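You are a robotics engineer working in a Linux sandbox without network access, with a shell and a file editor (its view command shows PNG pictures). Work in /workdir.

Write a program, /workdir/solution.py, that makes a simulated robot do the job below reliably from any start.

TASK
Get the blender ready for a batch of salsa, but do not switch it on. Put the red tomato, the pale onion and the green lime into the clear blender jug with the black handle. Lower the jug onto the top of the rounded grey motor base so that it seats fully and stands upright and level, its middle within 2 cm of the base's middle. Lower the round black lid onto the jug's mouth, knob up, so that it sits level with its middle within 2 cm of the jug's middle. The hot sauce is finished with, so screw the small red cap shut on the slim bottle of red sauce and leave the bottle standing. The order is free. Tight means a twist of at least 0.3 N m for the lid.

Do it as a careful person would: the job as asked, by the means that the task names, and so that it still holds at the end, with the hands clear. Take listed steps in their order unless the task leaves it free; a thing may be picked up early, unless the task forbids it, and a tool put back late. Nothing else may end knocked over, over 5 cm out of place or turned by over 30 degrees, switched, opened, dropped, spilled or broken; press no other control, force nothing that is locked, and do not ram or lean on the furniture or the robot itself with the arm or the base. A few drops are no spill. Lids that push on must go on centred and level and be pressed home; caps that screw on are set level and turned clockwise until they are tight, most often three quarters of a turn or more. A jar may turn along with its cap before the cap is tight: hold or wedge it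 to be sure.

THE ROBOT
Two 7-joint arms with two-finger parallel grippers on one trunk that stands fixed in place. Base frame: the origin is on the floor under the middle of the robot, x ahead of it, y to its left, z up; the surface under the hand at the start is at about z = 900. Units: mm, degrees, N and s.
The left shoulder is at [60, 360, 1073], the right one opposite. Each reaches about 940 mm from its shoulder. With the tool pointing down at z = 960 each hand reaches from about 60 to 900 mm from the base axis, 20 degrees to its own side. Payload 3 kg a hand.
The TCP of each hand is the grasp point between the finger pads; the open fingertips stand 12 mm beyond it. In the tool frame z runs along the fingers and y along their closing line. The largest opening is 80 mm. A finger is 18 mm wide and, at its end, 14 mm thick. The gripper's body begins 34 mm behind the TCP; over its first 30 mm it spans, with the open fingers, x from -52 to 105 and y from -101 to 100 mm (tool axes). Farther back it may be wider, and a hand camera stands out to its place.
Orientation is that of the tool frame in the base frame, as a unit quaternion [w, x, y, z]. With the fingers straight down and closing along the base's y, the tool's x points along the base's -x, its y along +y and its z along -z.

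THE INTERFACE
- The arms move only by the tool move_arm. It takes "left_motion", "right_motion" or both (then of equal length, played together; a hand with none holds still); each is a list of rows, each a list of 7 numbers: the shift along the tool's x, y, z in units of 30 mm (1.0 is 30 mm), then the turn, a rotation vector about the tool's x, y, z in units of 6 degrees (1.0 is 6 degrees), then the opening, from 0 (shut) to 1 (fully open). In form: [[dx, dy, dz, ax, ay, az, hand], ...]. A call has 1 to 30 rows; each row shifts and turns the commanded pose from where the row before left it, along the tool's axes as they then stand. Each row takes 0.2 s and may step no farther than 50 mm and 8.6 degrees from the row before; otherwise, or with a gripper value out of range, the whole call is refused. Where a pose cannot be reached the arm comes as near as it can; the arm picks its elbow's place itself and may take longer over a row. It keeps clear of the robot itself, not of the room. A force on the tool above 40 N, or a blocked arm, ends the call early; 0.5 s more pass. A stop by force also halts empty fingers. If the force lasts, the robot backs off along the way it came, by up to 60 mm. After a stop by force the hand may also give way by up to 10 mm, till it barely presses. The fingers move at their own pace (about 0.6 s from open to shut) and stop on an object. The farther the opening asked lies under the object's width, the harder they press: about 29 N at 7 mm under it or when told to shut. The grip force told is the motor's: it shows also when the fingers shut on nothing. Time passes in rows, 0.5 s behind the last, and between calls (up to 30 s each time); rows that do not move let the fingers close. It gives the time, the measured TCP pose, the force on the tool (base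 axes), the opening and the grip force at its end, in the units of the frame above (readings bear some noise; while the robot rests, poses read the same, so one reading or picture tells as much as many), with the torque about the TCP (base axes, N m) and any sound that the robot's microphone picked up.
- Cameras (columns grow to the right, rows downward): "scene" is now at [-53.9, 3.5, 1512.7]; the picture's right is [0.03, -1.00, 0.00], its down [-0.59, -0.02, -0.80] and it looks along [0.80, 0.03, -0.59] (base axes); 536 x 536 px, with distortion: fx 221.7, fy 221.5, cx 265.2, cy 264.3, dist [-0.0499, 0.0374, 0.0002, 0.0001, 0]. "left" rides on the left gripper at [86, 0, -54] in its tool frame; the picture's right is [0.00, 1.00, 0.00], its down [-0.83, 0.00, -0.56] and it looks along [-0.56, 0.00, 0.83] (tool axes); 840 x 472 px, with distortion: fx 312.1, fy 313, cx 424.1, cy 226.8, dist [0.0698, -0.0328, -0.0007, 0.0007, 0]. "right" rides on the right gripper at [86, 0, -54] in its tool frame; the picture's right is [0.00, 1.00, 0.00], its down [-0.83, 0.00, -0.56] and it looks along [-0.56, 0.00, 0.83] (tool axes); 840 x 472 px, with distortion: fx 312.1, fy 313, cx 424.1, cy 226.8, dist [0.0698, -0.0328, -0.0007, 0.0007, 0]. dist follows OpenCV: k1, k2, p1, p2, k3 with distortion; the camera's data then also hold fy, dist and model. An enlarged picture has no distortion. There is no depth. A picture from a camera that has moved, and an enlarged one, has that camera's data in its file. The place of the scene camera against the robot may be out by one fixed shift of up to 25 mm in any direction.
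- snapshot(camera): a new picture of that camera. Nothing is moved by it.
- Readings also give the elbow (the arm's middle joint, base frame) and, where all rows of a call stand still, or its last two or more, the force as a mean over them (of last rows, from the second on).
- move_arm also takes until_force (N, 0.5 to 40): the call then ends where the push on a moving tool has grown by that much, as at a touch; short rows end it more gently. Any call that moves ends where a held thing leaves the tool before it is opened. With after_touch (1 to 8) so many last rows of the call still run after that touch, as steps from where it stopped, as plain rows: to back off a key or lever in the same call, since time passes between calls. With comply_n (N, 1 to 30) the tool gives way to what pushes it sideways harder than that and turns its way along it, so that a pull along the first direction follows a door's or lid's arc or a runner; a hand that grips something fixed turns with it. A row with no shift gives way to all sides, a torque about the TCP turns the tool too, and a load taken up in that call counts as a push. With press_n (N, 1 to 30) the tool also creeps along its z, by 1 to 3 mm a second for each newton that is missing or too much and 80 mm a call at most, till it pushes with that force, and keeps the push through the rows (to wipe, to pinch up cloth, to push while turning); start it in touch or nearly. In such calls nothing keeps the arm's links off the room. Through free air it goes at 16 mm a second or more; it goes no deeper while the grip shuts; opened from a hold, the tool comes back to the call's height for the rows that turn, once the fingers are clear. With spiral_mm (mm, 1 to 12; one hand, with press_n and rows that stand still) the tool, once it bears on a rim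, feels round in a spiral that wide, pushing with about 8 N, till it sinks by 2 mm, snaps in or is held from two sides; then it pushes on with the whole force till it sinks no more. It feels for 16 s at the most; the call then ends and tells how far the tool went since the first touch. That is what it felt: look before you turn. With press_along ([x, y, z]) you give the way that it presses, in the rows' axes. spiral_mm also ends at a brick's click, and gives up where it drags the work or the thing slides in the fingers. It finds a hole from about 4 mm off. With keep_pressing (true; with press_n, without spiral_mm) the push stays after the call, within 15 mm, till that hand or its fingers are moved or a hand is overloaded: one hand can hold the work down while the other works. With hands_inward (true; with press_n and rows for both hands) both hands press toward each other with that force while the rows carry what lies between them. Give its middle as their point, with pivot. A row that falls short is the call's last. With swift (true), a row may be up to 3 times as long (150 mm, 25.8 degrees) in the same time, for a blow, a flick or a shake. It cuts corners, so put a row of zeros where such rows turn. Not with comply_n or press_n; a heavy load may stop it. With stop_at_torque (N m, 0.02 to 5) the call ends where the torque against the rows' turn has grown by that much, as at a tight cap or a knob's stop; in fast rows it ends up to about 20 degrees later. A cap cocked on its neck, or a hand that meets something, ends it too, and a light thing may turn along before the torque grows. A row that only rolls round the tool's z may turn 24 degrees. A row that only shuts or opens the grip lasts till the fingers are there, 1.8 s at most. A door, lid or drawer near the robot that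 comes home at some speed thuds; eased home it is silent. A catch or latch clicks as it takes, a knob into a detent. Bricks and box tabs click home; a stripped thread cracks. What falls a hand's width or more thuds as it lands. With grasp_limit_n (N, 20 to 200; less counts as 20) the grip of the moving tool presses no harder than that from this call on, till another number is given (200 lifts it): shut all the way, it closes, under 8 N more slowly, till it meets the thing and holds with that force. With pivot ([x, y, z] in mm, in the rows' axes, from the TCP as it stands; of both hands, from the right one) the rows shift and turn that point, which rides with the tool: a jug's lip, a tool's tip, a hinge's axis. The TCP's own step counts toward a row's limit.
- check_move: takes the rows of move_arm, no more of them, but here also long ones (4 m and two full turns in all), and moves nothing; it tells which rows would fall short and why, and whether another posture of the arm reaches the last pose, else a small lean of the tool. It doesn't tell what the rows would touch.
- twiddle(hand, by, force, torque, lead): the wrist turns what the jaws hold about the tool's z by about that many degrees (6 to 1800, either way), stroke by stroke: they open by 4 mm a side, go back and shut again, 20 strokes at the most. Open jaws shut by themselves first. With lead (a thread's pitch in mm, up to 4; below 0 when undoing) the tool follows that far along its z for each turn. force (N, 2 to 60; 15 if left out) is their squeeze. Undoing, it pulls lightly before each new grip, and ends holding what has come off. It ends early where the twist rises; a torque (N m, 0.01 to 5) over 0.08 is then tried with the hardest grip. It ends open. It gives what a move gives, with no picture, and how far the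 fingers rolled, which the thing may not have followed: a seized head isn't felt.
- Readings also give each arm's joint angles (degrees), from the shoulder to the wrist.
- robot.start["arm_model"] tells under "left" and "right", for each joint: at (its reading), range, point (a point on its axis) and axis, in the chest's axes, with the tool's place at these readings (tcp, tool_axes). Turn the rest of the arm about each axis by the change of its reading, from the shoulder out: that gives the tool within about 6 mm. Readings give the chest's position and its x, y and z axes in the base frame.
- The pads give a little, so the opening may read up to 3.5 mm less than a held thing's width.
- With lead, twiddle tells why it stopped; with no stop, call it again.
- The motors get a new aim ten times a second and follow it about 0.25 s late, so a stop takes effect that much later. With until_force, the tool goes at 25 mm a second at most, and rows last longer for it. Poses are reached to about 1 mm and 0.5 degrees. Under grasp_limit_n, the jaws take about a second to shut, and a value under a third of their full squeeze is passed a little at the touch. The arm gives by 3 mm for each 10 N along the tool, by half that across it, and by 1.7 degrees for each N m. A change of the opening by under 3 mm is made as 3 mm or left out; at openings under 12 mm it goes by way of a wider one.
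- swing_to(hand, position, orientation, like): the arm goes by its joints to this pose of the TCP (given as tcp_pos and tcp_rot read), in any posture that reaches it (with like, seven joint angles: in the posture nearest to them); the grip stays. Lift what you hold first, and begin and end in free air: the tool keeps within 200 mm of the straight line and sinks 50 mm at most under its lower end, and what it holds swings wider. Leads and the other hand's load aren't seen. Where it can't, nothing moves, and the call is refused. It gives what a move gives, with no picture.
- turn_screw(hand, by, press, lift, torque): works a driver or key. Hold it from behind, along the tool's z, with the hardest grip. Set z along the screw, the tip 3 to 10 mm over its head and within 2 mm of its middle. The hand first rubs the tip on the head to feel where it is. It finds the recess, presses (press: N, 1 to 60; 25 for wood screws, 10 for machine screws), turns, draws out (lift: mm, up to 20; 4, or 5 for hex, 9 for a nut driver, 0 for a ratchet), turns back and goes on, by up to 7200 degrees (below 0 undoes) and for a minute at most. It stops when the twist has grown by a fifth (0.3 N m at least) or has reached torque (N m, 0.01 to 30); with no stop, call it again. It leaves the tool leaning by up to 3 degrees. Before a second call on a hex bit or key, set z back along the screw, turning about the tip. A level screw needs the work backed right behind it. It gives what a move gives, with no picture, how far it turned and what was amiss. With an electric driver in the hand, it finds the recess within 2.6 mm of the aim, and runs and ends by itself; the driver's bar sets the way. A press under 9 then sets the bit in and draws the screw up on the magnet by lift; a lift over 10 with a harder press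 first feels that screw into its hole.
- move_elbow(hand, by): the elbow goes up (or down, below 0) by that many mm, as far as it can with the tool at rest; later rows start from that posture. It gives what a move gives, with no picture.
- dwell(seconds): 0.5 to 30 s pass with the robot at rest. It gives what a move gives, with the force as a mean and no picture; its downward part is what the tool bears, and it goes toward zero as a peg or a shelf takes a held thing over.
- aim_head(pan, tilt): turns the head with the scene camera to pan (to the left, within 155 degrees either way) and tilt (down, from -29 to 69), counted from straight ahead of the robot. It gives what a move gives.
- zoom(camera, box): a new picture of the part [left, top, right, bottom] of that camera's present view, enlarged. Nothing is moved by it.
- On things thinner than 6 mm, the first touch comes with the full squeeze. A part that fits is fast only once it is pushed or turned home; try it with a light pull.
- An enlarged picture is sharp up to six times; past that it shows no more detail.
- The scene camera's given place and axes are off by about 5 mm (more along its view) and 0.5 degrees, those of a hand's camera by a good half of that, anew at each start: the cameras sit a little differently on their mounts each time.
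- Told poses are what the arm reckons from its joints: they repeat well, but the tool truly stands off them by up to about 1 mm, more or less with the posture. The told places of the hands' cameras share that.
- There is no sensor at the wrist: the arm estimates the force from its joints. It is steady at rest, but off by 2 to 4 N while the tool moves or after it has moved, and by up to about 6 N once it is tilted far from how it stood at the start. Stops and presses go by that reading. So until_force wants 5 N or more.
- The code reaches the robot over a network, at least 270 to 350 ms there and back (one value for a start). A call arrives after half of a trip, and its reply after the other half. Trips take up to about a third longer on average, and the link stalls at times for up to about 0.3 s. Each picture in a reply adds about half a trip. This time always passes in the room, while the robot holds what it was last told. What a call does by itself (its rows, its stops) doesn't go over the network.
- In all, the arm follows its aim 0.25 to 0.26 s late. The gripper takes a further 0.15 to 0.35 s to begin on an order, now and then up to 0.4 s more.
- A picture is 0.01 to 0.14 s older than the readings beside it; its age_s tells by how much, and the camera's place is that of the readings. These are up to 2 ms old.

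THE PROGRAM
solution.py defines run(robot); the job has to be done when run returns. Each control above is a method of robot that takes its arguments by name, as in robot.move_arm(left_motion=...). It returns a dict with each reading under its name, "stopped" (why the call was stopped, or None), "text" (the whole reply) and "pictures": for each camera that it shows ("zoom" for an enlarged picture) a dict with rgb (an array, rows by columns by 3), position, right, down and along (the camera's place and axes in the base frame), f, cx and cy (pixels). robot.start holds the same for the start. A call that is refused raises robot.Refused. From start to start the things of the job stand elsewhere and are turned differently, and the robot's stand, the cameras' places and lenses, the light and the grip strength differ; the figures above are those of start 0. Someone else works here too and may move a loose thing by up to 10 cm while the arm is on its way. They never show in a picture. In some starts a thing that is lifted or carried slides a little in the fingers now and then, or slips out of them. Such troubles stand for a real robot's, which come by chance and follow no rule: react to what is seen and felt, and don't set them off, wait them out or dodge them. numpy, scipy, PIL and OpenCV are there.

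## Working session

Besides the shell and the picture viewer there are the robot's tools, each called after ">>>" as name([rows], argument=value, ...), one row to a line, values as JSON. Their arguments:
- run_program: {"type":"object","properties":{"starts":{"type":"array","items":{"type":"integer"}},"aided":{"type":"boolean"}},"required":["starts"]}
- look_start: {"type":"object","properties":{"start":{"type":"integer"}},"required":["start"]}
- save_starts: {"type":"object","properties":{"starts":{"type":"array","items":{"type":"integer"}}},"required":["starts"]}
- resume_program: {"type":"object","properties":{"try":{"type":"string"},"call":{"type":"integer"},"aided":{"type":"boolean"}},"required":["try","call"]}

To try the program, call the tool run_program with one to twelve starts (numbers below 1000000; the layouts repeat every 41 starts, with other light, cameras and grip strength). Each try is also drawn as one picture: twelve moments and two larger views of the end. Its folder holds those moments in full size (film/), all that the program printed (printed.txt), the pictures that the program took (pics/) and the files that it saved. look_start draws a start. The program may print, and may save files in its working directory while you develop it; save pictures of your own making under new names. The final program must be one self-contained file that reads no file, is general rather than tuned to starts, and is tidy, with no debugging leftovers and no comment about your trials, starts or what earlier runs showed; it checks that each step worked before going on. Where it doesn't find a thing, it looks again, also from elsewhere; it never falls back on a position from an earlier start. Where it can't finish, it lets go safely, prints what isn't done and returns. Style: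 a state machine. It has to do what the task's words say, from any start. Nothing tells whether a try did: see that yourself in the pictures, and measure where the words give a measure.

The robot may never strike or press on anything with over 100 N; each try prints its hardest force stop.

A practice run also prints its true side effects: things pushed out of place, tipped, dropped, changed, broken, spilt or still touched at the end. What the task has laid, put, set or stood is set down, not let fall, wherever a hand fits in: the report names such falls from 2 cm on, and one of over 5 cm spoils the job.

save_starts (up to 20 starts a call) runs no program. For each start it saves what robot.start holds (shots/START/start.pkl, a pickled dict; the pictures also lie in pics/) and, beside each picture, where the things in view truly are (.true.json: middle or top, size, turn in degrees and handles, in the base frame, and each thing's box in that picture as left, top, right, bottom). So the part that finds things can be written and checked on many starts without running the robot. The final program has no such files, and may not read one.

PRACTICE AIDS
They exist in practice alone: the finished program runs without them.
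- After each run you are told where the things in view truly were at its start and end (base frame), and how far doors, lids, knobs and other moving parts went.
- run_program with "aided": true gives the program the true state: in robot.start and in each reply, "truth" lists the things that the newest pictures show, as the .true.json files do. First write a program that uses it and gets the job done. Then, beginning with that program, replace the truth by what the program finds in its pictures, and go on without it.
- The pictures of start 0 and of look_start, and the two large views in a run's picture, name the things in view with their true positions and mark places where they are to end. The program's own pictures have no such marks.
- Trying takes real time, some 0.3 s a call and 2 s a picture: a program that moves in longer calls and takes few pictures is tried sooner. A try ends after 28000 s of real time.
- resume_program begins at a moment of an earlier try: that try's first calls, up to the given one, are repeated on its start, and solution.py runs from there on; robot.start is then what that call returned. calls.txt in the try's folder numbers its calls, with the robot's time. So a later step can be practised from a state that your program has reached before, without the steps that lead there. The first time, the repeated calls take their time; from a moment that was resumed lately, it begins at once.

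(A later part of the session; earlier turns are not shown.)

```bash
cd /workdir && sed -n 1160,1177p solution.py; sed -n 1218,1470p solution.py
```

```text
    """The state machine. Each state is a method that returns the name of the next one."""

    def __init__(self, robot):
        self.body, self.world, self.tactics = Body(robot), World(), Tactics(robot.start)
        self.done, self.tries, self.lost = {"home"}, Counter(), set(SCORES)
        self.steps = self.plan = self.in_hand = self.home = None
        self.trail, self.backs, self.views, self.overview = [], {}, [], {}

    def run(self):
        state = "orient"
        while state != "end":
            try:
                state = getattr(self, state)()
            except Trouble as trouble:
                print(f"{state}: {trouble}")
                self.tries["recover"] += 1
                state = "recover" if self.tries["recover"] < 40 else "give_up"

                self.plan = self.plan_step(step) or self.plan_step(step)
                if self.plan:
                    self.tries[step] += 1
                    return "reach"
        if not left:
            return "report"
        self.tries[left[0]] += 3
        self.lost = set(SCORES) - set(self.world.place) - self.done
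        return "survey"

    def reach(self):
        """Brings the open fingers round the thing, looking at it on the way."""
        plan, hand = self.plan, self.plan.hand
        self.travel(hand, plan.q_before)
        self.approach(hand, plan, plan.name, 72 if plan.goal == "held" else GRIPS[plan.name][0])
        return "grasp"

    def grasp(self):
        plan, body = self.plan, self.body
        body.grip(plan.hand, HOLDS[plan.name][0], grasp_limit_n=HOLDS[plan.name][1])
        if plan.name == "tomato":
            self.feel_for_tomato()
        self.check_hold()
        if plan.goal == "held":
            return "screw"
        if plan.name == "bottle" and self.home is None:
            self.home = self.world.place["bottle"]
        self.in_hand, self.trail = (np.eye(3), -plan.offset @ plan.axes), [(plan.place, plan.axes)]
        return "carry"

    def carry(self):
        plan = self.plan
        for i, place in enumerate(plan.path):
            pose = place, plan.axes if i < 2 else plan.end_axes
            if i == 0 or steps(self.body.pose(plan.hand), self.corrected(pose), 2, 1) > 1:
                self.bring(pose, 8 if i == 0 else 20)
                self.steady(pose)
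                self.trail.append(pose)
            if plan.goal == "base" and i in (0, 3):
                self.check_base()
        return "seat" if plan.name in SEATS and plan.goal != "counter" else "lower"

    def lower(self):
        """Sets the thing down, or holds a fruit as deep in the jug's mouth as the hand fits."""
        plan = self.plan
        hover = plan.end + HOVER * UP, plan.end_axes
        if plan.goal == "jug":
            self.aim_at_mouth()
        elif self.steady(hover):
            self.steady(hover)
        beyond = 0 if plan.goal == "jug" else 5 if plan.name in FRUITS else 12
        for short in (6, 20):
            touched = self.bring((plan.end - beyond * UP, plan.end_axes), 3.5, 10 if plan.name == "jug" else 7)
            if plan.name == "jug" and not touched:
                self.lost.add("base")
                raise Trouble("nothing bears the jug")
            if self.above_end() < short:
                return "release"
        raise Trouble(f"the {plan.name} met something on the way down")

    def seat(self):
        """Lowers the lid or the cap into its mouth; where it lands on the rim, tries a little beside."""
        plan = self.plan
        depth, enough, pitch = SEATS[plan.name]
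        if plan.name == "cap":
            self.aim_at_neck()
        for offset in pitch * rings_of_tries(37):
            above = plan.end + offset + 5 * UP, plan.end_axes
            self.bring(above, 8)
            if not self.bring((plan.end + offset - (depth + 10) * UP, plan.end_axes), 1.5, 6):
                self.lost.add(plan.goal)
                raise Trouble(f"nothing bears the {plan.name}")
            if self.above_end() < -enough:
                plan["foot"] = plan.foot + offset
                return "release"
            self.bring(above, 8)
        raise Trouble(f"the {plan.name} did not find its seat")

    def release(self):
        """Lets go, draws back and sees whether the thing stands as it should."""
        plan, world = self.plan, self.world
        self.let_go()
        if plan.name in FRUITS and plan.goal == "jug":
            self.seek_in_jug([self.body.view(plan.hand)], plan.name)
            if plan.name not in self.done:
                raise Trouble(f"the {plan.name} is not seen in the jug")
            return "survey"
        if plan.goal == "bottle":
            self.sight(plan.hand, "bottle", 8)
            return "survey"
        self.sight(plan.hand, plan.name, 26 if plan.name == "jug" else 20)
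        if plan.name == "bottle":
            self.done = self.done | {"home"} if norm(world.place["bottle"] - self.home) < 35 else self.done - {"home"}
        elif plan.goal != "counter":
            if norm(flat(world.place[plan.name] - world.place[plan.goal])) > 11:
                raise Trouble(f"the {plan.name} is off the middle of the {plan.goal}")
            self.done.add(plan.name)
        return "survey"

    def screw(self):
        """With the bottle held, the other hand turns the cap till it is tight."""
        hand, body = OTHER[self.plan.hand], self.body
        self.travel(hand, self.plan.turn.q_before)
        self.approach(hand, self.plan.turn, "bottle", 50)
        body.grip(hand, 0, grasp_limit_n=200)
        if not 25 < body.read(hand, "opening") < 29:
            self.done.discard("cap")
            self.lost.add("cap")
            raise Trouble("the cap is not on the bottle")
        rolled, stopped = 0, None
        while rolled < 1400 and not stopped:
            stopped = body.call("twiddle", hand=hand, by=540, force=20, torque=0.45, lead=3.5)
            rolled += abs(body.now.get("fingers rolled", 540))
        body.asked[hand] = 50
        if "twist" not in (stopped or ""):
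            raise Trouble(f"the cap did not come tight ({stopped})")
        self.back_off(hand)
        self.sight(hand, "bottle", 10)
        self.done.add("screw")
        self.travel(hand, self.tactics.rest[hand])
        self.back_off(self.plan.hand)
        self.lost.add("bottle")
        return "survey"

    def recover(self):
        """Puts back what is still held, the way it came, and frees both hands."""
        if self.in_hand is not None:
            while self.trail and self.holding():
                place, axes = self.trail.pop()
                if self.trail:
                    self.bring((place, axes), 20)
                else:
                    self.bring((place - 5 * UP, axes), 3.5, 8)
            self.let_go()
        for hand in reversed(list(self.backs)):
            self.back_off(hand)
            self.travel(hand, self.tactics.rest[hand])
        return "survey"

    def give_up(self):
        """Lowers what is still held till it touches down, then opens the hands and draws them clear."""
        body = self.body
        if self.in_hand is not None:
            place, axes = body.pose(self.plan.hand)
            with contextlib.suppress(Trouble):
                body.move(self.plan.hand, (flat(place) + COUNTER * UP, axes), 10, touch=8)
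        for hand in HANDS:
            with contextlib.suppress(Trouble):
                body.grip(hand, 80)
                place, axes = body.pose(hand)
                body.move(hand, (place - 60 * axes[:, 2], axes), 10, touch=12)
        return "report"

    def report(self):
        missing = [text for step, text in {**BLENDER_STEPS, **SAUCE_STEPS}.items() if step not in self.done]
        print("Not done: " + "; ".join(missing) + "." if missing else "The blender is ready and the sauce is shut.")
        return "end"

    # ---- looking

    def find_things(self, views, names):
        """Brings the beliefs about the named things up to date, as far as the views show them."""
        world = self.world
        for name in SCORES:
            stowed = name in self.done and name not in world.place
            covered = name == "base" and world.place.get("jug", UP)[2] > COUNTER + 50
            if stowed or covered:
                self.lost.discard(name)
            elif name in names and not (name in world.place and self.confirm(views, name)):
                anywhere = name in self.lost or name not in world.place
                if anywhere or name not in self.done:
                    find = self.search_for(views, name, None if anywhere else world.place[name])
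                    if find:
                        world.place[name], world.yaw[name] = find
                        self.lost.discard(name)
                        self.done.discard(name)
                    elif anywhere and name in FRUITS:
                        self.seek_in_jug(views, name)
            hull = RED_HULLS.get(name)
            for view in views if hull is not None else ():
                if name in world.place:
                    view.drain(world.place[name] + hull)
                elif name in self.done and "jug" in world.place:
                    view.drain(world.place["jug"] + turned((55, 20), (66, JUG_HEIGHT)))

    def confirm(self, views, name):
        """Whether a thing is seen about where it is believed to be. A belief from close by beats a far view."""
        world = self.world
        known, lost = world.place[name], name in self.lost
        fits = [refine([view], name, known, world.yaw[name], 22 if lost else 10) for view in views]
        place, yaw, score = max(fits, key=lambda fit: fit[2])
        if score < SCORES[name][lost]:
            return False
        if lost:
            world.place[name], world.yaw[name] = place, yaw
            self.lost.discard(name)
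        return True

    def search_for(self, views, name, near):
        """Place and yaw of a thing on the free part of the counter, or only around a place that it has left; or None."""
        world = self.world
        tiles = world.from_room(grid(np.arange(40, 640, 80), np.arange(40, 720, 80), [COUNTER]))
        others = [(world.place[other], radius_of(other) + radius_of(name) - 22)
                  for other in world.place if other != name and other not in self.lost]

        def allowed(places):
            free = world.on_counter(places, 10) & (near is None or norm(flat(places - near)) < 125)
            for place, distance in others:
                free &= norm(flat(places - place)) > distance
            return free

        place, yaw, score = search(views, name, tiles if near is None else tiles[norm(flat(tiles - near)) < 180], allowed)
        return (place, yaw) if score > SCORES[name][1] and (near is None or norm(place - near) > 15) else None

    def seek_in_jug(self, views, name):
        """Counts a fruit as done if it shows inside the jug."""
        world = self.world
        if "jug" in world.place and max(fruit_in_jug(view, name, world.place["jug"]) for view in views) > 0.35:
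            self.stow(name)

    def stow(self, name):
        """From now on a fruit is part of the jug, or the cap of the bottle."""
        self.world.place.pop(name, None)
        self.lost.discard(name)
        self.done.add(name)

    def look_at(self, target):
        """A view of a place on the counter from nearly above it, by the hand that gets there more easily."""
        toward = unit(flat(-target))
        eyes = np.array([flat(target) + back * toward + z * UP for back in (30, 120, 220) for z in (1330, 1420)])
        self.rest_hands()
        options = [(hand, self.tactics.planner(self.world, hand).viewpoint(target, eyes, self.tactics.rest[hand]))
                   for hand in HANDS]
        hand, pose = min(options, key=lambda option: cost_of(option[1]))
        if pose is not None:
            self.travel(hand, pose.q)
        return [self.body.view(hand)]

    def sight(self, hand, name, reach, strictness=1.0):
        """Measures a thing from close by. The flatter the line of sight, the less it tells of the thing's distance."""
        world, view = self.world, self.body.view(hand)
        known, yaw, mouth = world.place[name], world.yaw[name], world.cap_mouth
        bottle = "bottle side" if view.origin[2] < known[2] + 150 else "cap on" if "cap" in self.done else "bottle"
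        shape = {"bottle": bottle, "cap": "cap top"}.get(name, name)
        if name == "jug":
            place, score = standing_jug(view, known, reach, not self.done.isdisjoint(FRUITS))
        elif name == "cap":
            place, mouth, score = lie_of_cap(view, known, mouth, reach)
        else:
            place, yaw, score = refine([view], shape, known, yaw, reach)
        if score < strictness * SCORES[name][0] or norm(place - known) > reach:
            self.lost.add(name)
            raise Trouble(f"the {name} is not where it was expected")
```

```bash
cd /workdir && sed -n 1470,1583p solution.py; sed -n 1617,1662p solution.py; ls runs/059_start3024/film; ls runs/059_start3024/pics | grep png | tr '\n' ' '
```

```text
            raise Trouble(f"the {name} is not where it was expected")
        ray = unit(known + SHAPES[shape][-1][2].mean(0)[2] * UP - view.origin)
        doubt, away = max(1 - (ray[2] / 0.55) ** 2, 0), unit(flat(ray))
        world.place[name], world.yaw[name] = place - doubt * ((place - known) @ away) * away, yaw
        self.lost.discard(name)
        agreement, world.cap_mouth = mouth @ world.cap_mouth, mouth
        if agreement < 0.96:
            raise Trouble("the cap lies otherwise than was thought")

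    def check_base(self):
        """Looks from the idle hand. The jug may hide the base's hub, so only one that newly shows beside it counts."""
        hand = OTHER[self.plan.hand]
        views = [self.body.view(hand)]
        find = not self.confirm(views, "base") and self.search_for(views, "base", self.world.place["base"])
        if find and refine([self.overview[hand]], "base", *find, 3)[2] < SCORES["base"][0]:
            self.lost.add("base")
            raise Trouble("the motor base has moved")

    def aim_at_mouth(self):
        """With a fruit over the jug, makes sure that the jug is there: by its rim, or else by the idle hand's view."""
        plan, known = self.plan, self.world.place["jug"]
        place, score = standing_jug(self.body.view(plan.hand), known, 7, True)
        if score > 0.2:
            self.world.place["jug"] = (known + place) / 2
            self.aim(self.world.place["jug"])
        elif not self.confirm([self.body.view(OTHER[plan.hand])], "jug"):
            self.lost.add("jug")
            raise Trouble("the jug is not where it was expected")

    def aim_at_neck(self):
        plan, world = self.plan, self.world
        place, _, score = refine([self.body.view(plan.hand)], "neck", world.place["bottle"], 0, 7)
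        if score < 0.25:
            self.lost.add("bottle")
            raise Trouble("the bottle is not where it was expected")
        world.place["bottle"] = place
        self.aim(place)

    def aim(self, middle):
        """Shifts the end of the plan sideways, so that the held thing comes over this middle."""
        shift = flat(middle - self.plan.foot)
        self.plan.update(end=self.plan.end + shift, foot=self.plan.foot + shift)

    # ---- handling

    def plan_step(self, step):
        world, tactics = self.world, self.tactics
        needs = {"jug": ("jug", "base"), "cap": ("cap", "bottle"), "screw": ("bottle",), "home": ("bottle",)}
        if not all(name in world.place for name in needs.get(step, (step, "jug"))):
            return None
        if step == "home":
            return tactics.back_to(world, "bottle", self.home)
        if step == "screw":
            return (tactics.screwing(world, 4) or tactics.to_work_spot(world)) if "cap" in self.done else None
        if step == "cap" and world.cap_mouth[2] >= 0:
            return tactics.righting(world)
        if step in FRUITS:
            return tactics.into_jug(world, step)
        return {"jug": tactics.onto_base, "lid": tactics.onto_jug, "cap": tactics.onto_bottle}[step](world)

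    def travel(self, hand, q):
        """Moves an arm through free air to a posture; where that fails, by a closer way and in shorter stages."""
        planner = self.tactics.planner(self.world, hand, self.body.posture(OTHER[hand]))
        for margin, stage in (25, 45), (25, 25), (20, 20), (16, 15), (12, 15), (8, 10):
            route = planner.free_path(self.body.posture(hand), q, self.tactics.rest[hand], margin)
            if route is not None:
                with contextlib.suppress(Refusal):
                    return self.body.swing(hand, planner.arm, route, stage)
        raise Trouble(f"no free way for the {hand} arm")

    def rest_hands(self):
        for hand, q in self.tactics.rest.items():
            if np.abs(self.body.posture(hand) - q).max() > 12:
                self.travel(hand, q)
            if self.body.asked[hand] < 80:
                self.body.grip(hand, 80)

    def approach(self, hand, plan, name, opening):
        """Goes in along the fingers, in stages, and aims anew at each by what the hand's camera sees."""
        planned, way = plan.place, norm(plan.place - plan.before)
        self.body.grip(hand, opening)
        for distance in (way / 3, 0):
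            self.sight(hand, name, 14)
            plan["place"] = self.world.place[name] + plan.offset
            if norm(plan.place - planned) > 14:
                raise Trouble(f"the {name} has moved")
            self.backs[hand] = opening, way - distance
            if self.body.move(hand, (plan.place - distance * plan.axes[:, 2], plan.axes), 5, touch=9):
                if norm(self.body.pose(hand)[0] - plan.place) > 4:
                    raise Trouble(f"the hand met something on its way to the {name}")
        self.sight(hand, name, 14, 0.6)
        if "path" in plan:
            plan.path[0] = plan.place + LIFT * UP

    def back_off(self, hand):
        """Opens the fingers and draws them back along themselves."""
        opening, distance = self.backs.pop(hand)
        self.body.grip(hand, opening)
        place, axes = self.body.pose(hand)
        self.body.move(hand, (place - distance * axes[:, 2], axes), 10, within=25)

    def feel_for_tomato(self):
        """Shuts a little farther each time till the tomato is just held: asked for more, the jaws would crush it."""
        hand, body = self.plan.hand, self.body
        while body.asked[hand] > 56:
            first = body.read(hand, "grip_force")
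            body.grip(hand, body.asked[hand])
            force = (first + body.read(hand, "grip_force")) / 2
            if 2.4 < force < 7:
                return
            opening = body.asked[hand] - (1 if force < 1.2 else 0.6)
            body.grip(hand, opening + 5)
            body.grip(hand, opening)


    def bring(self, pose, pace, touch=None):
        """Moves the held thing to a planned pose, going on after a slide in the fingers; tells of a touch."""
        hand = self.plan.hand
        for _ in range(6):
            try:
                touched = self.body.move(hand, self.corrected(pose), pace, touch)
            except Slip:
                self.body.grip(hand, self.body.asked[hand])
                self.check_hold()
                self.see_hold()
            else:
                self.check_hold()
                return touched
        raise Trouble(f"the {self.plan.name} keeps slipping")

    def see_hold(self):
        """Sees how a thing now hangs in the fingers, where that matters for setting it down."""
        plan = self.plan
        place, axes = self.body.pose(plan.hand)
        foot = place + axes @ self.in_hand[1]
        if plan.name == "jug":
            offset = spin(UP, bearing(axes[:, 1]) - bearing(plan.axes[:, 1])) @ plan.offset
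            foot, axis, score = hanging_jug(self.body.view(plan.hand), place - flat(offset), offset[2], foot)
            tilt = Rotation.align_vectors([UP @ plan.axes], [axis @ axes])[0]
            if score > 0.35 and np.degrees(tilt.magnitude()) < 30:
                self.in_hand = tilt.as_matrix(), (foot - place) @ axes
        elif plan.name not in FRUITS and "end_lean" not in plan:
            shape = {"bottle": "cap on" if "cap" in self.done else "neck"}.get(plan.name, plan.name)
            drop, score = slide_in_fingers(self.body.view(plan.hand), shape, foot)
            if score > 0.45 and drop > 4.5:
                self.in_hand = np.eye(3), (foot - drop * UP - place) @ axes
                if drop > 8 and len(self.trail) == 1:
                    raise Trouble(f"the {plan.name} has slid to the tips of the fingers")

    def steady(self, pose):
        """Makes up for any sag or slide of the held thing at a planned pose; tells whether there was one."""
        self.see_hold()
        askew = steps(self.body.pose(self.plan.hand), self.corrected(pose), 3.5, 1.5) > 1
        if askew:
            self.bring(pose, 8)
        return askew


def run(robot):
    Job(robot).run()
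00_0s.png
01_42s.png
02_70s.png
03_87s.png
04_114s.png
05_135s.png
06_176s.png
07_220s.png
08_273s.png
09_324s.png
10_405s.png
11_482s.png
000_left.png 000_right.png 000_scene.png 004_left.png 005_right.png 012_left.png 020_left.png 021_right.png 031_left.png 041_left.png 042_right.png 049_left.png 051_left.png 054_left.png 057_left.png 060_right.png 062_left.png 066_left.png 068_left.png 071_right.png 072_left.png 074_left.png 079_left.png 084_left.png 085_right.png 090_right.png 092_right.png 095_right.png 102_right.png 106_right.png 110_left.png 111_right.png 116_right.png 118_right.png 120_right.png 128_right.png 132_right.png 137_left.png 138_right.png 143_right.png 145_right.png 147_right.png 168_left.png 169_right.png 175_right.png 177_right.png 179_right.png 183_right.png 185_right.png 188_right.png 190_right.png 196_right.png 200_left.png 201_right.png 206_right.png 208_right.png 210_right.png 213_right.png 215_right.png 218_right.png 220_right.png 221_right.png 226_right.png 229_left.png 230_right.png 235_right.png 237_right.png 239_right.png 244_left.png 247_left.png 249_left.png 255_left.png 264_left.png 265_right.png 
```

```bash
cd /workdir/runs/059_start3024 && python3 -c "
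import cv2,numpy as np
n=['145_right','147_right','168_left','169_right']
ims=[cv2.imread('pics/'+x+'.png') for x in n]
for i,x in zip(ims,n): cv2.putText(i,x,(5,25),0,.8,(0,255,255),2)
cv2.imwrite('/workdir/v/a.png',cv2.resize(np.vstack([np.hstack(ims[:2]),np.hstack(ims[2:])]),None,fx=.8,fy=.8))
"; head -5 calls.txt
```

```text
1 5.7 s swing_to
2 7.9 s swing_to
3 8.2 s snapshot
4 8.8 s snapshot
5 37.2 s swing_to
```

View /workdir/v/a.png

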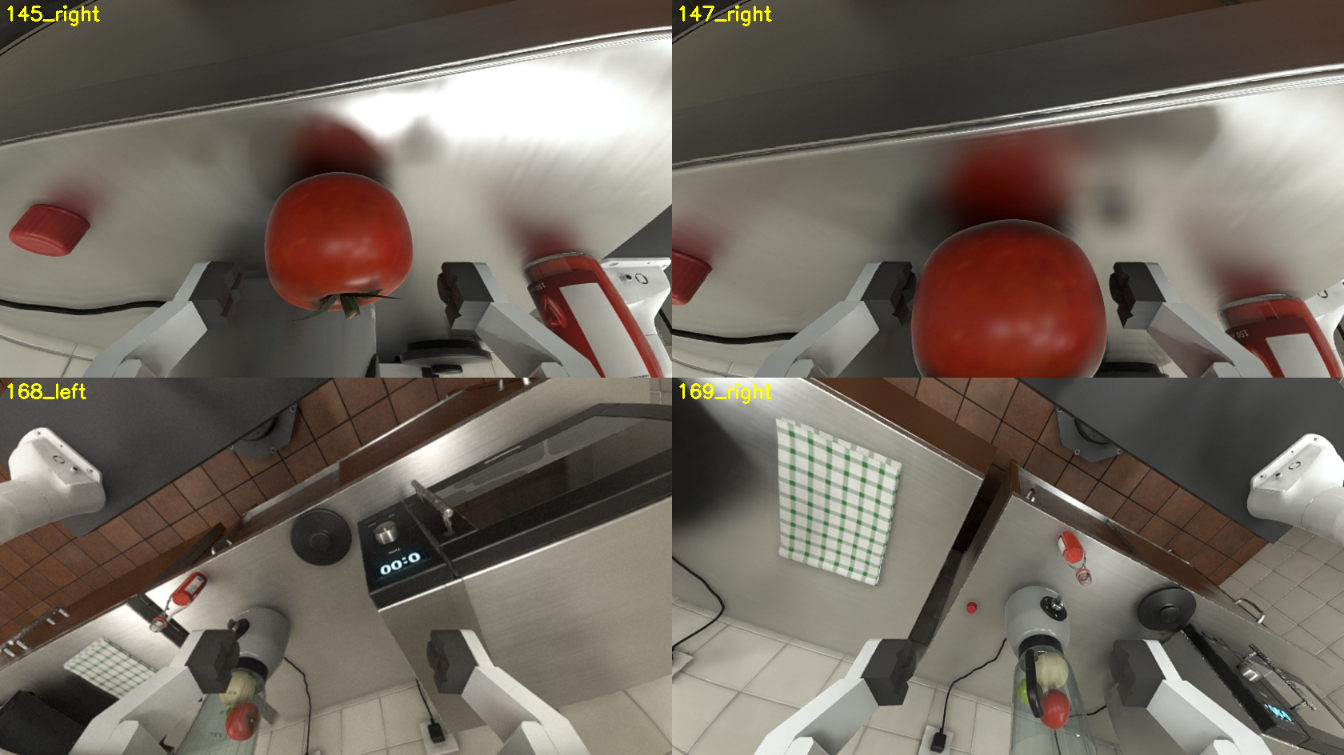

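```bash
cd /workdir && cat > solution.py <<'EOF'
def run(robot):
    print(robot.start["text"])
    for cam in ("left", "right"):
        robot.snapshot(camera=cam)
EOF
grep -n "HOLDS *=" -A6 dev/final_v2.py; grep -n "def grip" -A22 dev/final_v2.py; grep -n "    def move" -A45 dev/final_v2.py
```

```text
1146:HOLDS = {"tomato": (63.6, 200, 52, 69), "lime": (40, 20, 41, 62), "onion": (64, 28, 64.5, 78), "lid": (0, 200, 42, 56),
1147-         "cap": (24.5, 20, 20, 31), "bottle": (0, 200, 16, 50), "jug": (0, 200, 1.2, 10)}
1148-
1149-# Things that drop into a mouth: how deep, what depth shows that they are in, and how far apart to try on its rim.
1150-SEATS = {"lid": (LID_PLUG, 4.5, 4.5), "cap": (11, 6.6, 1.5)}
1151-
1152-
1094:    def grip(self, hand, opening, **options):
1095-        """Drives the fingers to an opening; asks again if a thing that shifts between them ends the call."""
1096-        self.asked[hand] = opening
1097-        for _ in range(3):
1098-            if not self.call("move_arm", **{hand + "_motion": [[0, 0, 0, 0, 0, 0, opening / 80]] * 2}, **options):
1099-                break
1100-
1101-    def move(self, hand, pose, pace, touch=None, within=6):
1102-        """A straight move, pace mm to a row. With touch (N), tells whether it ended at a touch."""
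1103-        at, rows = self.pose(hand), []
1104-        for place, axes in between(at, pose, min(steps(at, pose, pace, 5), 30)):
1105-            rows.append([*((place - at[0]) @ at[1] / 30), *(np.degrees(rotvec(at[1].T @ axes)) / 6), self.asked[hand] / 80])
1106-            at = place, axes
1107-        options = {"until_force": touch} if touch else {}
1108-        stopped = self.call("move_arm", **{hand + "_motion": np.round(rows, 4).tolist()}, **options)
1109-        if stopped and touch and "as much as was asked" in stopped:
1110-            return True
1111-        if stopped:
1112-            raise (Slip if "left the tool" in stopped else Trouble)(stopped)
1113-        if steps(self.pose(hand), pose, within, within / 2) > 1:
1114-            raise Trouble(f"the {hand} hand fell short of its pose")
1115-        return False
1116-
1101:    def move(self, hand, pose, pace, touch=None, within=6):
1102-        """A straight move, pace mm to a row. With touch (N), tells whether it ended at a touch."""
1103-        at, rows = self.pose(hand), []
1104-        for place, axes in between(at, pose, min(steps(at, pose, pace, 5), 30)):
1105-            rows.append([*((place - at[0]) @ at[1] / 30), *(np.degrees(rotvec(at[1].T @ axes)) / 6), self.asked[hand] / 80])
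1106-            at = place, axes
1107-        options = {"until_force": touch} if touch else {}
1108-        stopped = self.call("move_arm", **{hand + "_motion": np.round(rows, 4).tolist()}, **options)
1109-        if stopped and touch and "as much as was asked" in stopped:
1110-            return True
1111-        if stopped:
1112-            raise (Slip if "left the tool" in stopped else Trouble)(stopped)
1113-        if steps(self.pose(hand), pose, within, within / 2) > 1:
1114-            raise Trouble(f"the {hand} hand fell short of its pose")
1115-        return False
1116-
1117-    def swing(self, hand, arm, route, stage=45):
1118-        """Goes by the joints through a list of postures, in stages of so many degrees."""
1119-        for start, end in zip(route, route[1:]):
1120-            stages = int(np.abs((end - start) * (1, 1, 1, 1, 0.7, 0.7, 0.3)).max() // stage) + 1
1121-            for q in np.linspace(start, end, stages + 1)[1:]:
1122-                place, axes = arm.pose(q[None])
1123-                stopped = self.call("swing_to", hand=hand, position=place[0].tolist(), like=q.tolist(),
1124-                                    orientation=np.roll(Rotation.from_matrix(axes[0]).as_quat(), 1).tolist())
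1125-                if stopped or np.abs(self.posture(hand) - q).max() > 25:
1126-                    raise Trouble(stopped or f"the {hand} arm took another posture")
1127-
1128-
1129-# ---------------------------------------------------------------- the job
1130-
1131-BLENDER_STEPS = {
1132-    "jug": "the jug is not on the motor base", "onion": "the onion is not in the jug",
1133-    "lime": "the lime is not in the jug", "tomato": "the tomato is not in the jug", "lid": "the lid is not on the jug",
1134-}
1135-SAUCE_STEPS = {
1136-    "cap": "the cap is not on the bottle", "screw": "the cap is not screwed tight", "home": "the bottle is not back in its place",
1137-}
1138-WAITS_FOR = {"lid": ("jug",) + FRUITS, "home": ("cap", "screw")}
1139-MOST_TRIES = 10
1140-
1141-# For each thing: the least outline score to know it where it is expected, and to trust a find elsewhere.
1142-SCORES = {"tomato": (0.3, 0.45), "lime": (0.3, 0.45), "onion": (0.25, 0.35), "lid": (0.28, 0.4),
1143-          "jug": (0.25, 0.38), "base": (0.55, 0.78), "bottle": (0.15, 0.22), "cap": (0.28, 0.38)}
1144-
1145-# For each thing: the opening asked and the force limit to hold it, and the least and the most that the opening then reads.
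1146-HOLDS = {"tomato": (63.6, 200, 52, 69), "lime": (40, 20, 41, 62), "onion": (64, 28, 64.5, 78), "lid": (0, 200, 42, 56),
```

>>> resume_program(try="059_start3024", call=132, aided=true)

```text
start 3024: the program ran to its end; ended at 292 s after 2 calls; force stops 0; side effects: none; picture: runs/060_start3024/film.png
truly, at the start (base frame, mm): tomato middle [541.0, -239.0, 925.0], turned -180.0 degrees; blender jug middle [825.0, 81.0, 1003.0], turned -90.0 degrees; onion middle [436.0, 54.0, 939.0], turned 7.0 degrees; lime middle [593.0, 42.0, 923.0], turned -174.0 degrees; blender middle [620.0, -90.0, 975.0], turned -90.0 degrees; blender lid middle [441.0, 214.0, 919.0], turned -110.0 degrees; hot sauce bottle middle [398.0, -133.0, 991.0], turned 105.0 degrees; microwave time dial middle [433.0, 362.0, 1057.0], turned to 0.0 degrees (shut 0.0, open 330.0); blender drive middle [620.0, -90.0, 1046.0], turned to -0.0 degrees (shut 0.0, open 180.0); blender speed dial middle [527.0, -90.0, 985.0], turned to 0.0 degrees (shut 0.0, open 120.0)
truly, at the end (base frame, mm): tomato middle [576.0, -108.0, 1306.0], turned -160.0 degrees; blender jug middle [603.0, -107.0, 1153.0], turned -133.0 degrees; onion middle [602.0, -78.0, 1119.0], turned 4.0 degrees; lime middle [654.0, -103.0, 1133.0], turned -127.0 degrees; blender middle [620.0, -90.0, 975.0], turned -90.0 degrees; blender lid middle [441.0, 214.0, 919.0], turned -110.0 degrees; hot sauce bottle middle [398.0, -133.0, 991.0], turned 105.0 degrees; blender drive middle [620.0, -90.0, 1046.0], turned to -0.0 degrees (shut 0.0, open 180.0); blender speed dial middle [527.0, -90.0, 985.0], turned to 0.0 degrees (shut 0.0, open 120.0); microwave time dial middle [433.0, 362.0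, 1057.0], turned to 0.0 degrees (shut 0.0, open 330.0); lid middle [700.0, -250.0, 909.0], turned -90.0 degrees
truly, parts that move: microwave time dial turns from 0 (shut) to 330 (open) degrees: 0 at the start, 0 to 0 on the way, 0 at the end; blender drive turns from 0 (shut) to 180 (open) degrees: -0 at the start, -0 to -0 on the way, -0 at the end; blender speed dial turns from 0 (shut) to 120 (open) degrees: 0 at the start, 0 to 0 on the way, 0 at the end; microwave start button slides from 0 (shut) to 2 (open) mm: -0 at the start, -0 to -0 on the way, -0 at the end; microwave stop button slides from 0 (shut) to 2 (open) mm: -0 at the start, -0 to -0 on the way, -0 at the end; microwave door turns from 0 (shut) to 100 (open) degrees: 0 at the start, 0 to 0 on the way, 0 at the end; microwave turntable turns from 0 (shut) to 90 (open) degrees: 0 at the start, 0 to 0 on the way, 0 at the end; right steel cupboard sliding door slides from 0 (shut) to 440 (open) mm: 0 at the start, 0 to 0 on the way, 0 at the end
clock: 290.1
left_tcp_pos: [309.9, 329.7, 1400.3]
left_tcp_rot: [-0.04, 0.239, 0.97, 0.011]
left_ft_force: [-1.0, 0.2, 1.5]
left_wrist_torque: [-0.02, 0.05, -0.04]
left_opening: 79.8
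left_grip_force: 0.1
left_joint angles: [6.0, -38.1, 1.2, 102.4, -1.2, 120.2, -21.3]
left_elbow: [-69.2, 372.0, 1373.0]
right_tcp_pos: [576.2, -111.4, 1311.0]
right_tcp_rot: [-0.001, 0.75, -0.661, -0.001]
right_ft_force: [-0.5, 0.2, -0.7]
right_wrist_torque: [-0.15, -0.09, 0.01]
right_opening: 62.8
right_grip_force: 1.5
right_joint angles: [-2.8, 7.7, 31.9, 74.5, -3.9, 98.9, -69.0]
right_elbow: [173.9, -322.1, 1377.2]
right joints allow a turn about the tool's z of: [190.0, -140.0]
chest position: [-0.2, -0.0, 1072.9]
chest axes: [[1.0, 0.0, 0.0002], [0.0, 1.0, 0.0001], [-0.0002, -0.0001, 1.0]]
head pan, tilt: [-0.2, 35.0]
```

```bash
cd /workdir && cp dev/final_v2.py solution.py && ls dev src; cat dev/debug_tail.py; ls runs/*/log.txt | wc -l; grep -n "tomato" runs/058_start3015/log.txt | head -40
```

```text
dev:
b1.py
bot.sh
build.sh
c10.py
c11.py
c9.py
capfit.py
caps.py
capt.py
conf.py
cp.sh
crop.py
debug_tail.py
dry.py
e1.py
e10.py
e2.py
e3.py
e4.py
e5.py
e6.py
e7.py
e8.py
e9.py
final_v1.py
final_v2.py
fing.py
fr.sh
hang.py
j1.py
j2.py
j3.py
j4.py
j5.py
j6.py
j7.py
j8.py
k1.py
k2.py
kin0.py
lg.sh
lib0.py
lidfit.py
lidseat.py
mk.sh
mont.py
mouth.py
par.sh
pdbg.py
ptest.py
ptest2.py
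ptest3.py
r2.py
rect.py
res.py
rooms.pkl
rv.py
sh.py
sub.py
summ.py
summ2.py
tr.sh
tri.py
vlib.py
vtest0.py
vtest1.py
vtest2.py
vtest3.py
vtest4.py
x1.py
x_close.py

src:
a_head.py
b_vision.py
c_model.py
d_plan.py
e_job.py


# ======== practice-only logging
import json, time, os
np.set_printoptions(precision=1, suppress=True, linewidth=220)
_N={'tomato':'tomato','onion':'onion','lime':'lime','lid':'blender lid','jug':'blender jug','base':'blender','bottle':'hot sauce bottle','cap':'lid','cap top':'lid','cap lying':'lid','cap on':'hot sauce bottle','bottle side':'hot sauce bottle','neck':'hot sauce bottle'}
_log=open('log.txt','w'); _T={}; _n=[0]; _shots={}; _clock=[0]
def L(*a): print(f'{_n[0]:3d} {_clock[0]:6.1f}',*a,file=_log,flush=True)
def _tp(n):
    t=_T.get(_N[n])
    if t is None: return None
    p=np.array(t['centre'],float)
    if n=='jug': p=p-25*heading(t['yaw'])
    p[2]=t['foot_top_z'][0]; return p
_call=Body.call
def _c(self,control,**a):
    _n[0]+=1
    try: r=_call(self,control,**a)
    except Trouble as e: L('REFUSED',e); raise
    _clock[0]=self.now['clock']
    if control=='snapshot':
        _T.clear()
        for t in self.now.get('truth') or []: _T[t['name']]=t
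        h=a['camera']; _shots[_n[0]]=dict(hand=h,shift=list(map(float,self.shift[h])),cast=list(map(float,self.cast[h])),truth=dict(_T),pos=self.now[h+'_tcp_pos'],rot=self.now[h+'_tcp_rot'],opening=self.now[h+'_opening'])
        json.dump(_shots,open('shots.json','w'))
    else:
        h=a.get('hand') or ('left' if 'left_motion' in a else 'right')
        L('   ',control,h,self.read(h,'tcp_pos'),'op',self.read(h,'opening'),'gf',self.read(h,'grip_force'),'F',self.read(h,'ft_force'),'q',self.posture(h).round().astype(int),('dq %.0f'%np.abs(self.posture(h)-a['like']).max()) if 'like' in a else '',(r or '')[:110], {k:v for k,v in self.now.items() if k in('fingers rolled','strokes')} or '',[l for l in self.now['text'].split('\n') if not l.startswith(('left','right','clock','chest','head','stopped'))] or '')
    return r
Body.call=_c
_refine=refine; _quiet=[0]
def refine(views,name,place,yaw,reach):
    r=_refine(views,name,place,yaw,reach)
    if not _quiet[0]:
        t=_tp(name); L('  SEE',name,'%.2f'%r[2],'at',r[0],'moved',r[0]-place,'err',None if t is None else r[0]-t,'tilt',_T.get(_N[name],{}).get('tilt'))
    else: _sc.append('%s %.2f'%(name,r[2]) if reach==10 else '')
    return r
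_sc=[]
_sl=slide_in_fingers
def slide_in_fingers(view,name,foot):
    r=_sl(view,name,foot); t=_tp(name); L('  SEE slide',name,'%.2f'%r[1],'drop',r[0],'belief err',None if t is None else foot-t,'tilt',_T.get(_N[name],{}).get('tilt')); return r
_lc=lie_of_cap
def lie_of_cap(view,place,mouth,reach):
    r=_lc(view,place,mouth,reach); L('  SEE lie',mouth,'->',r[1]); return r
_sj=standing_jug
def standing_jug(view,foot,reach,filled):
    r=_sj(view,foot,reach,filled); t=_tp('jug'); L('  SEE jug rim','F' if filled else 'E','%.2f'%r[1],'at',r[0],'moved',r[0]-foot,'err',None if t is None else r[0]-t,'tilt',_T.get(_N['jug'],{}).get('tilt')); return r
_hj=hanging_jug
def hanging_jug(view,middle,drop,last):
    r=_hj(view,middle,drop,last); t=_T.get(_N['jug'],{}); R=Rotation.from_rotvec(np.cross(UP,r[1])).as_matrix(); L('  SEE jug hanging','%.2f'%r[2],'at',r[0],'lean %.1f'%np.degrees(np.arccos(r[1][2])),'middle err',None if not t else r[0]+R@(102.5*UP+25*heading(t['yaw']))-t['centre'],'tilt',t.get('tilt')); return r
_fj=fruit_in_jug
def fruit_in_jug(view,name,foot):
    r=_fj(view,name,foot); L('  SEE in jug',name,'%.2f'%r); return r
_ft=Job.find_things
def _f(self,views,names):
    _quiet[0]=1; _ft(self,views,names); _quiet[0]=0
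    L('  FOUND',' '.join(f'{n}{(self.world.place[n]-_tp(n)).round().astype(int)}' if _tp(n) is not None else f'{n}@{self.world.place[n].round().astype(int)}' for n in self.world.place),'lost',self.lost); L('  CONF',' '.join(x for x in _sc if x)); _sc.clear()
Job.find_things=_f
_search=search
def search(views,name,tiles,allowed):
    r=_search(views,name,tiles,allowed); t=_tp(name); L('  SEARCH',name,len(views),'%.2f'%r[2],r[0],'true',t); return r
def _wrap(name):
    f=getattr(Job,name)
    def g(self):
        t0=time.process_time(); L(name.upper())
        try: r=f(self)
        except Trouble as e: L('TROUBLE',name,e); raise
        if name=='orient': L('room',self.world.origin,self.world.turn,self.body.shift)
        if name=='choose' and r=='reach':
            p=self.plan; L('PLAN',self.steps[0],p.name,'->',p.goal,p.hand,'cost %.0f'%p.cost,'lean',p.get('lean'),'place',p.place,'end',p.get('end'),'cpu %.0f'%(time.process_time()-t0))
        return r
    setattr(Job,name,g)
for _s in 'orient survey choose reach grasp carry lower seat release screw recover give_up report'.split(): _wrap(_s)
81
6:  4   16.9   SEARCH tomato 4 0.75 [ 509.6 -182.2  900. ] true [ 511. -182.  900.]
14:  4   16.9   FOUND tomato[-1  0  0] lime[-2  1  0] onion[-3  0  0] lid[-3 -1  0] jug[0 1 0] base[-2  1  0] bottle[-3  1  0] cap@[ 798 -249  900] lost set()
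49: 31   88.8   FOUND tomato[-1  0  0] lime[-2  1  0] onion[-3  0  0] lid[-3 -1  0] jug[0 1 0] base[-2  1  0] bottle[ 0 -1  0] cap@[ 798 -249  900] lost set()
50: 31   88.8   CONF tomato 0.76 tomato 0.73 lime 0.77 lime 0.78 onion 0.47 onion 0.47 lid 0.84 lid 0.60 jug 0.73 jug 0.56 base 0.90 base 0.93 bottle 0.09 bottle 0.51 cap 0.76 cap 0.80
93: 58  133.4   FOUND tomato[-1  0  0] lime[-2  1  0] onion[-3  0  0] lid[-3 -1  0] jug[0 1 0] base[-2  1  0] bottle[0 1 0] lost set()
94: 58  133.4   CONF tomato 0.76 tomato 0.74 lime 0.77 lime 0.78 onion 0.46 onion 0.47 lid 0.85 lid 0.60 jug 0.74 jug 0.55 base 0.90 base 0.93 bottle 0.27 bottle 0.57
134: 93  221.5   FOUND tomato[-1  0  0] lime[-2  1  0] onion[-3  0  0] lid[-3 -1  0] jug[0 1 0] base[-2  1  0] bottle[-2  2  0] lost set()
135: 93  221.5   CONF tomato 0.76 tomato 0.73 lime 0.77 lime 0.78 onion 0.46 onion 0.47 lid 0.85 lid 0.58 jug 0.73 jug 0.56 base 0.90 base 0.93
169:120  262.6   FOUND tomato[-1  0  0] lime[-2  1  0] onion[-3  0  0] lid[-3 -1  0] jug[0 1 0] base[-2  1  0] bottle[0 0 0] lost set()
170:120  262.6   CONF tomato 0.76 tomato 0.73 lime 0.76 lime 0.78 onion 0.47 onion 0.47 lid 0.85 lid 0.60 jug 0.73 jug 0.55 base 0.90 base 0.93 bottle 0.43 bottle 0.60
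223:152  316.5   FOUND tomato[-1  0  0] lime[-2  1  0] onion[-3  0  0] lid[-3 -1  0] jug[ 0 -1  0] base[-2  1  0] bottle[0 0 0] lost set()
224:152  316.5   CONF tomato 0.77 tomato 0.73 lime 0.76 lime 0.78 onion 0.46 onion 0.46 lid 0.85 lid 0.58 jug 0.70 jug 0.80 bottle 0.17 bottle 0.59
253:174  360.4   FOUND tomato[-1  0  0] lime[-2  1  0] lid[-3 -1  0] jug[ 0 -1  0] base[-2  1  0] bottle[0 0 0] lost set()
254:174  360.4   CONF tomato 0.77 tomato 0.74 lime 0.76 lime 0.77 lid 0.85 lid 0.61 jug 0.63 jug 0.63 bottle 0.08 bottle 0.60
284:197  408.4   FOUND tomato[-1  0  0] lid[-3 -1  0] jug[1 0 0] base[-2  1  0] bottle[0 0 0] lost set()
285:197  408.4   CONF tomato 0.77 tomato 0.74 lid 0.85 lid 0.60 jug 0.61 jug 0.66 bottle 0.09 bottle 0.61
287:197  408.4 PLAN cap tomato -> jug right cost 43 lean -15.0 place [ 510.1 -182.2  922.9] end [ 765.6  -64.2 1270.5] cpu 2
291:200  418.1   SEE tomato 0.51 at [ 508.5 -181.7  900. ] moved [-1.   0.5  0. ] err [-2.5  0.3  0. ] tilt 0
293:202  422.2   SEE tomato 0.40 at [ 511.4 -182.2  900. ] moved [ 2.9 -0.5  0. ] err [ 0.4 -0.2  0. ] tilt 0
295:204  424.9   SEE tomato 0.57 at [ 510.9 -183.   900. ] moved [ 0.3 -0.8  0. ] err [-0.1 -1.   0. ] tilt 0
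310:215  446.7   SEE in jug tomato 0.82
```

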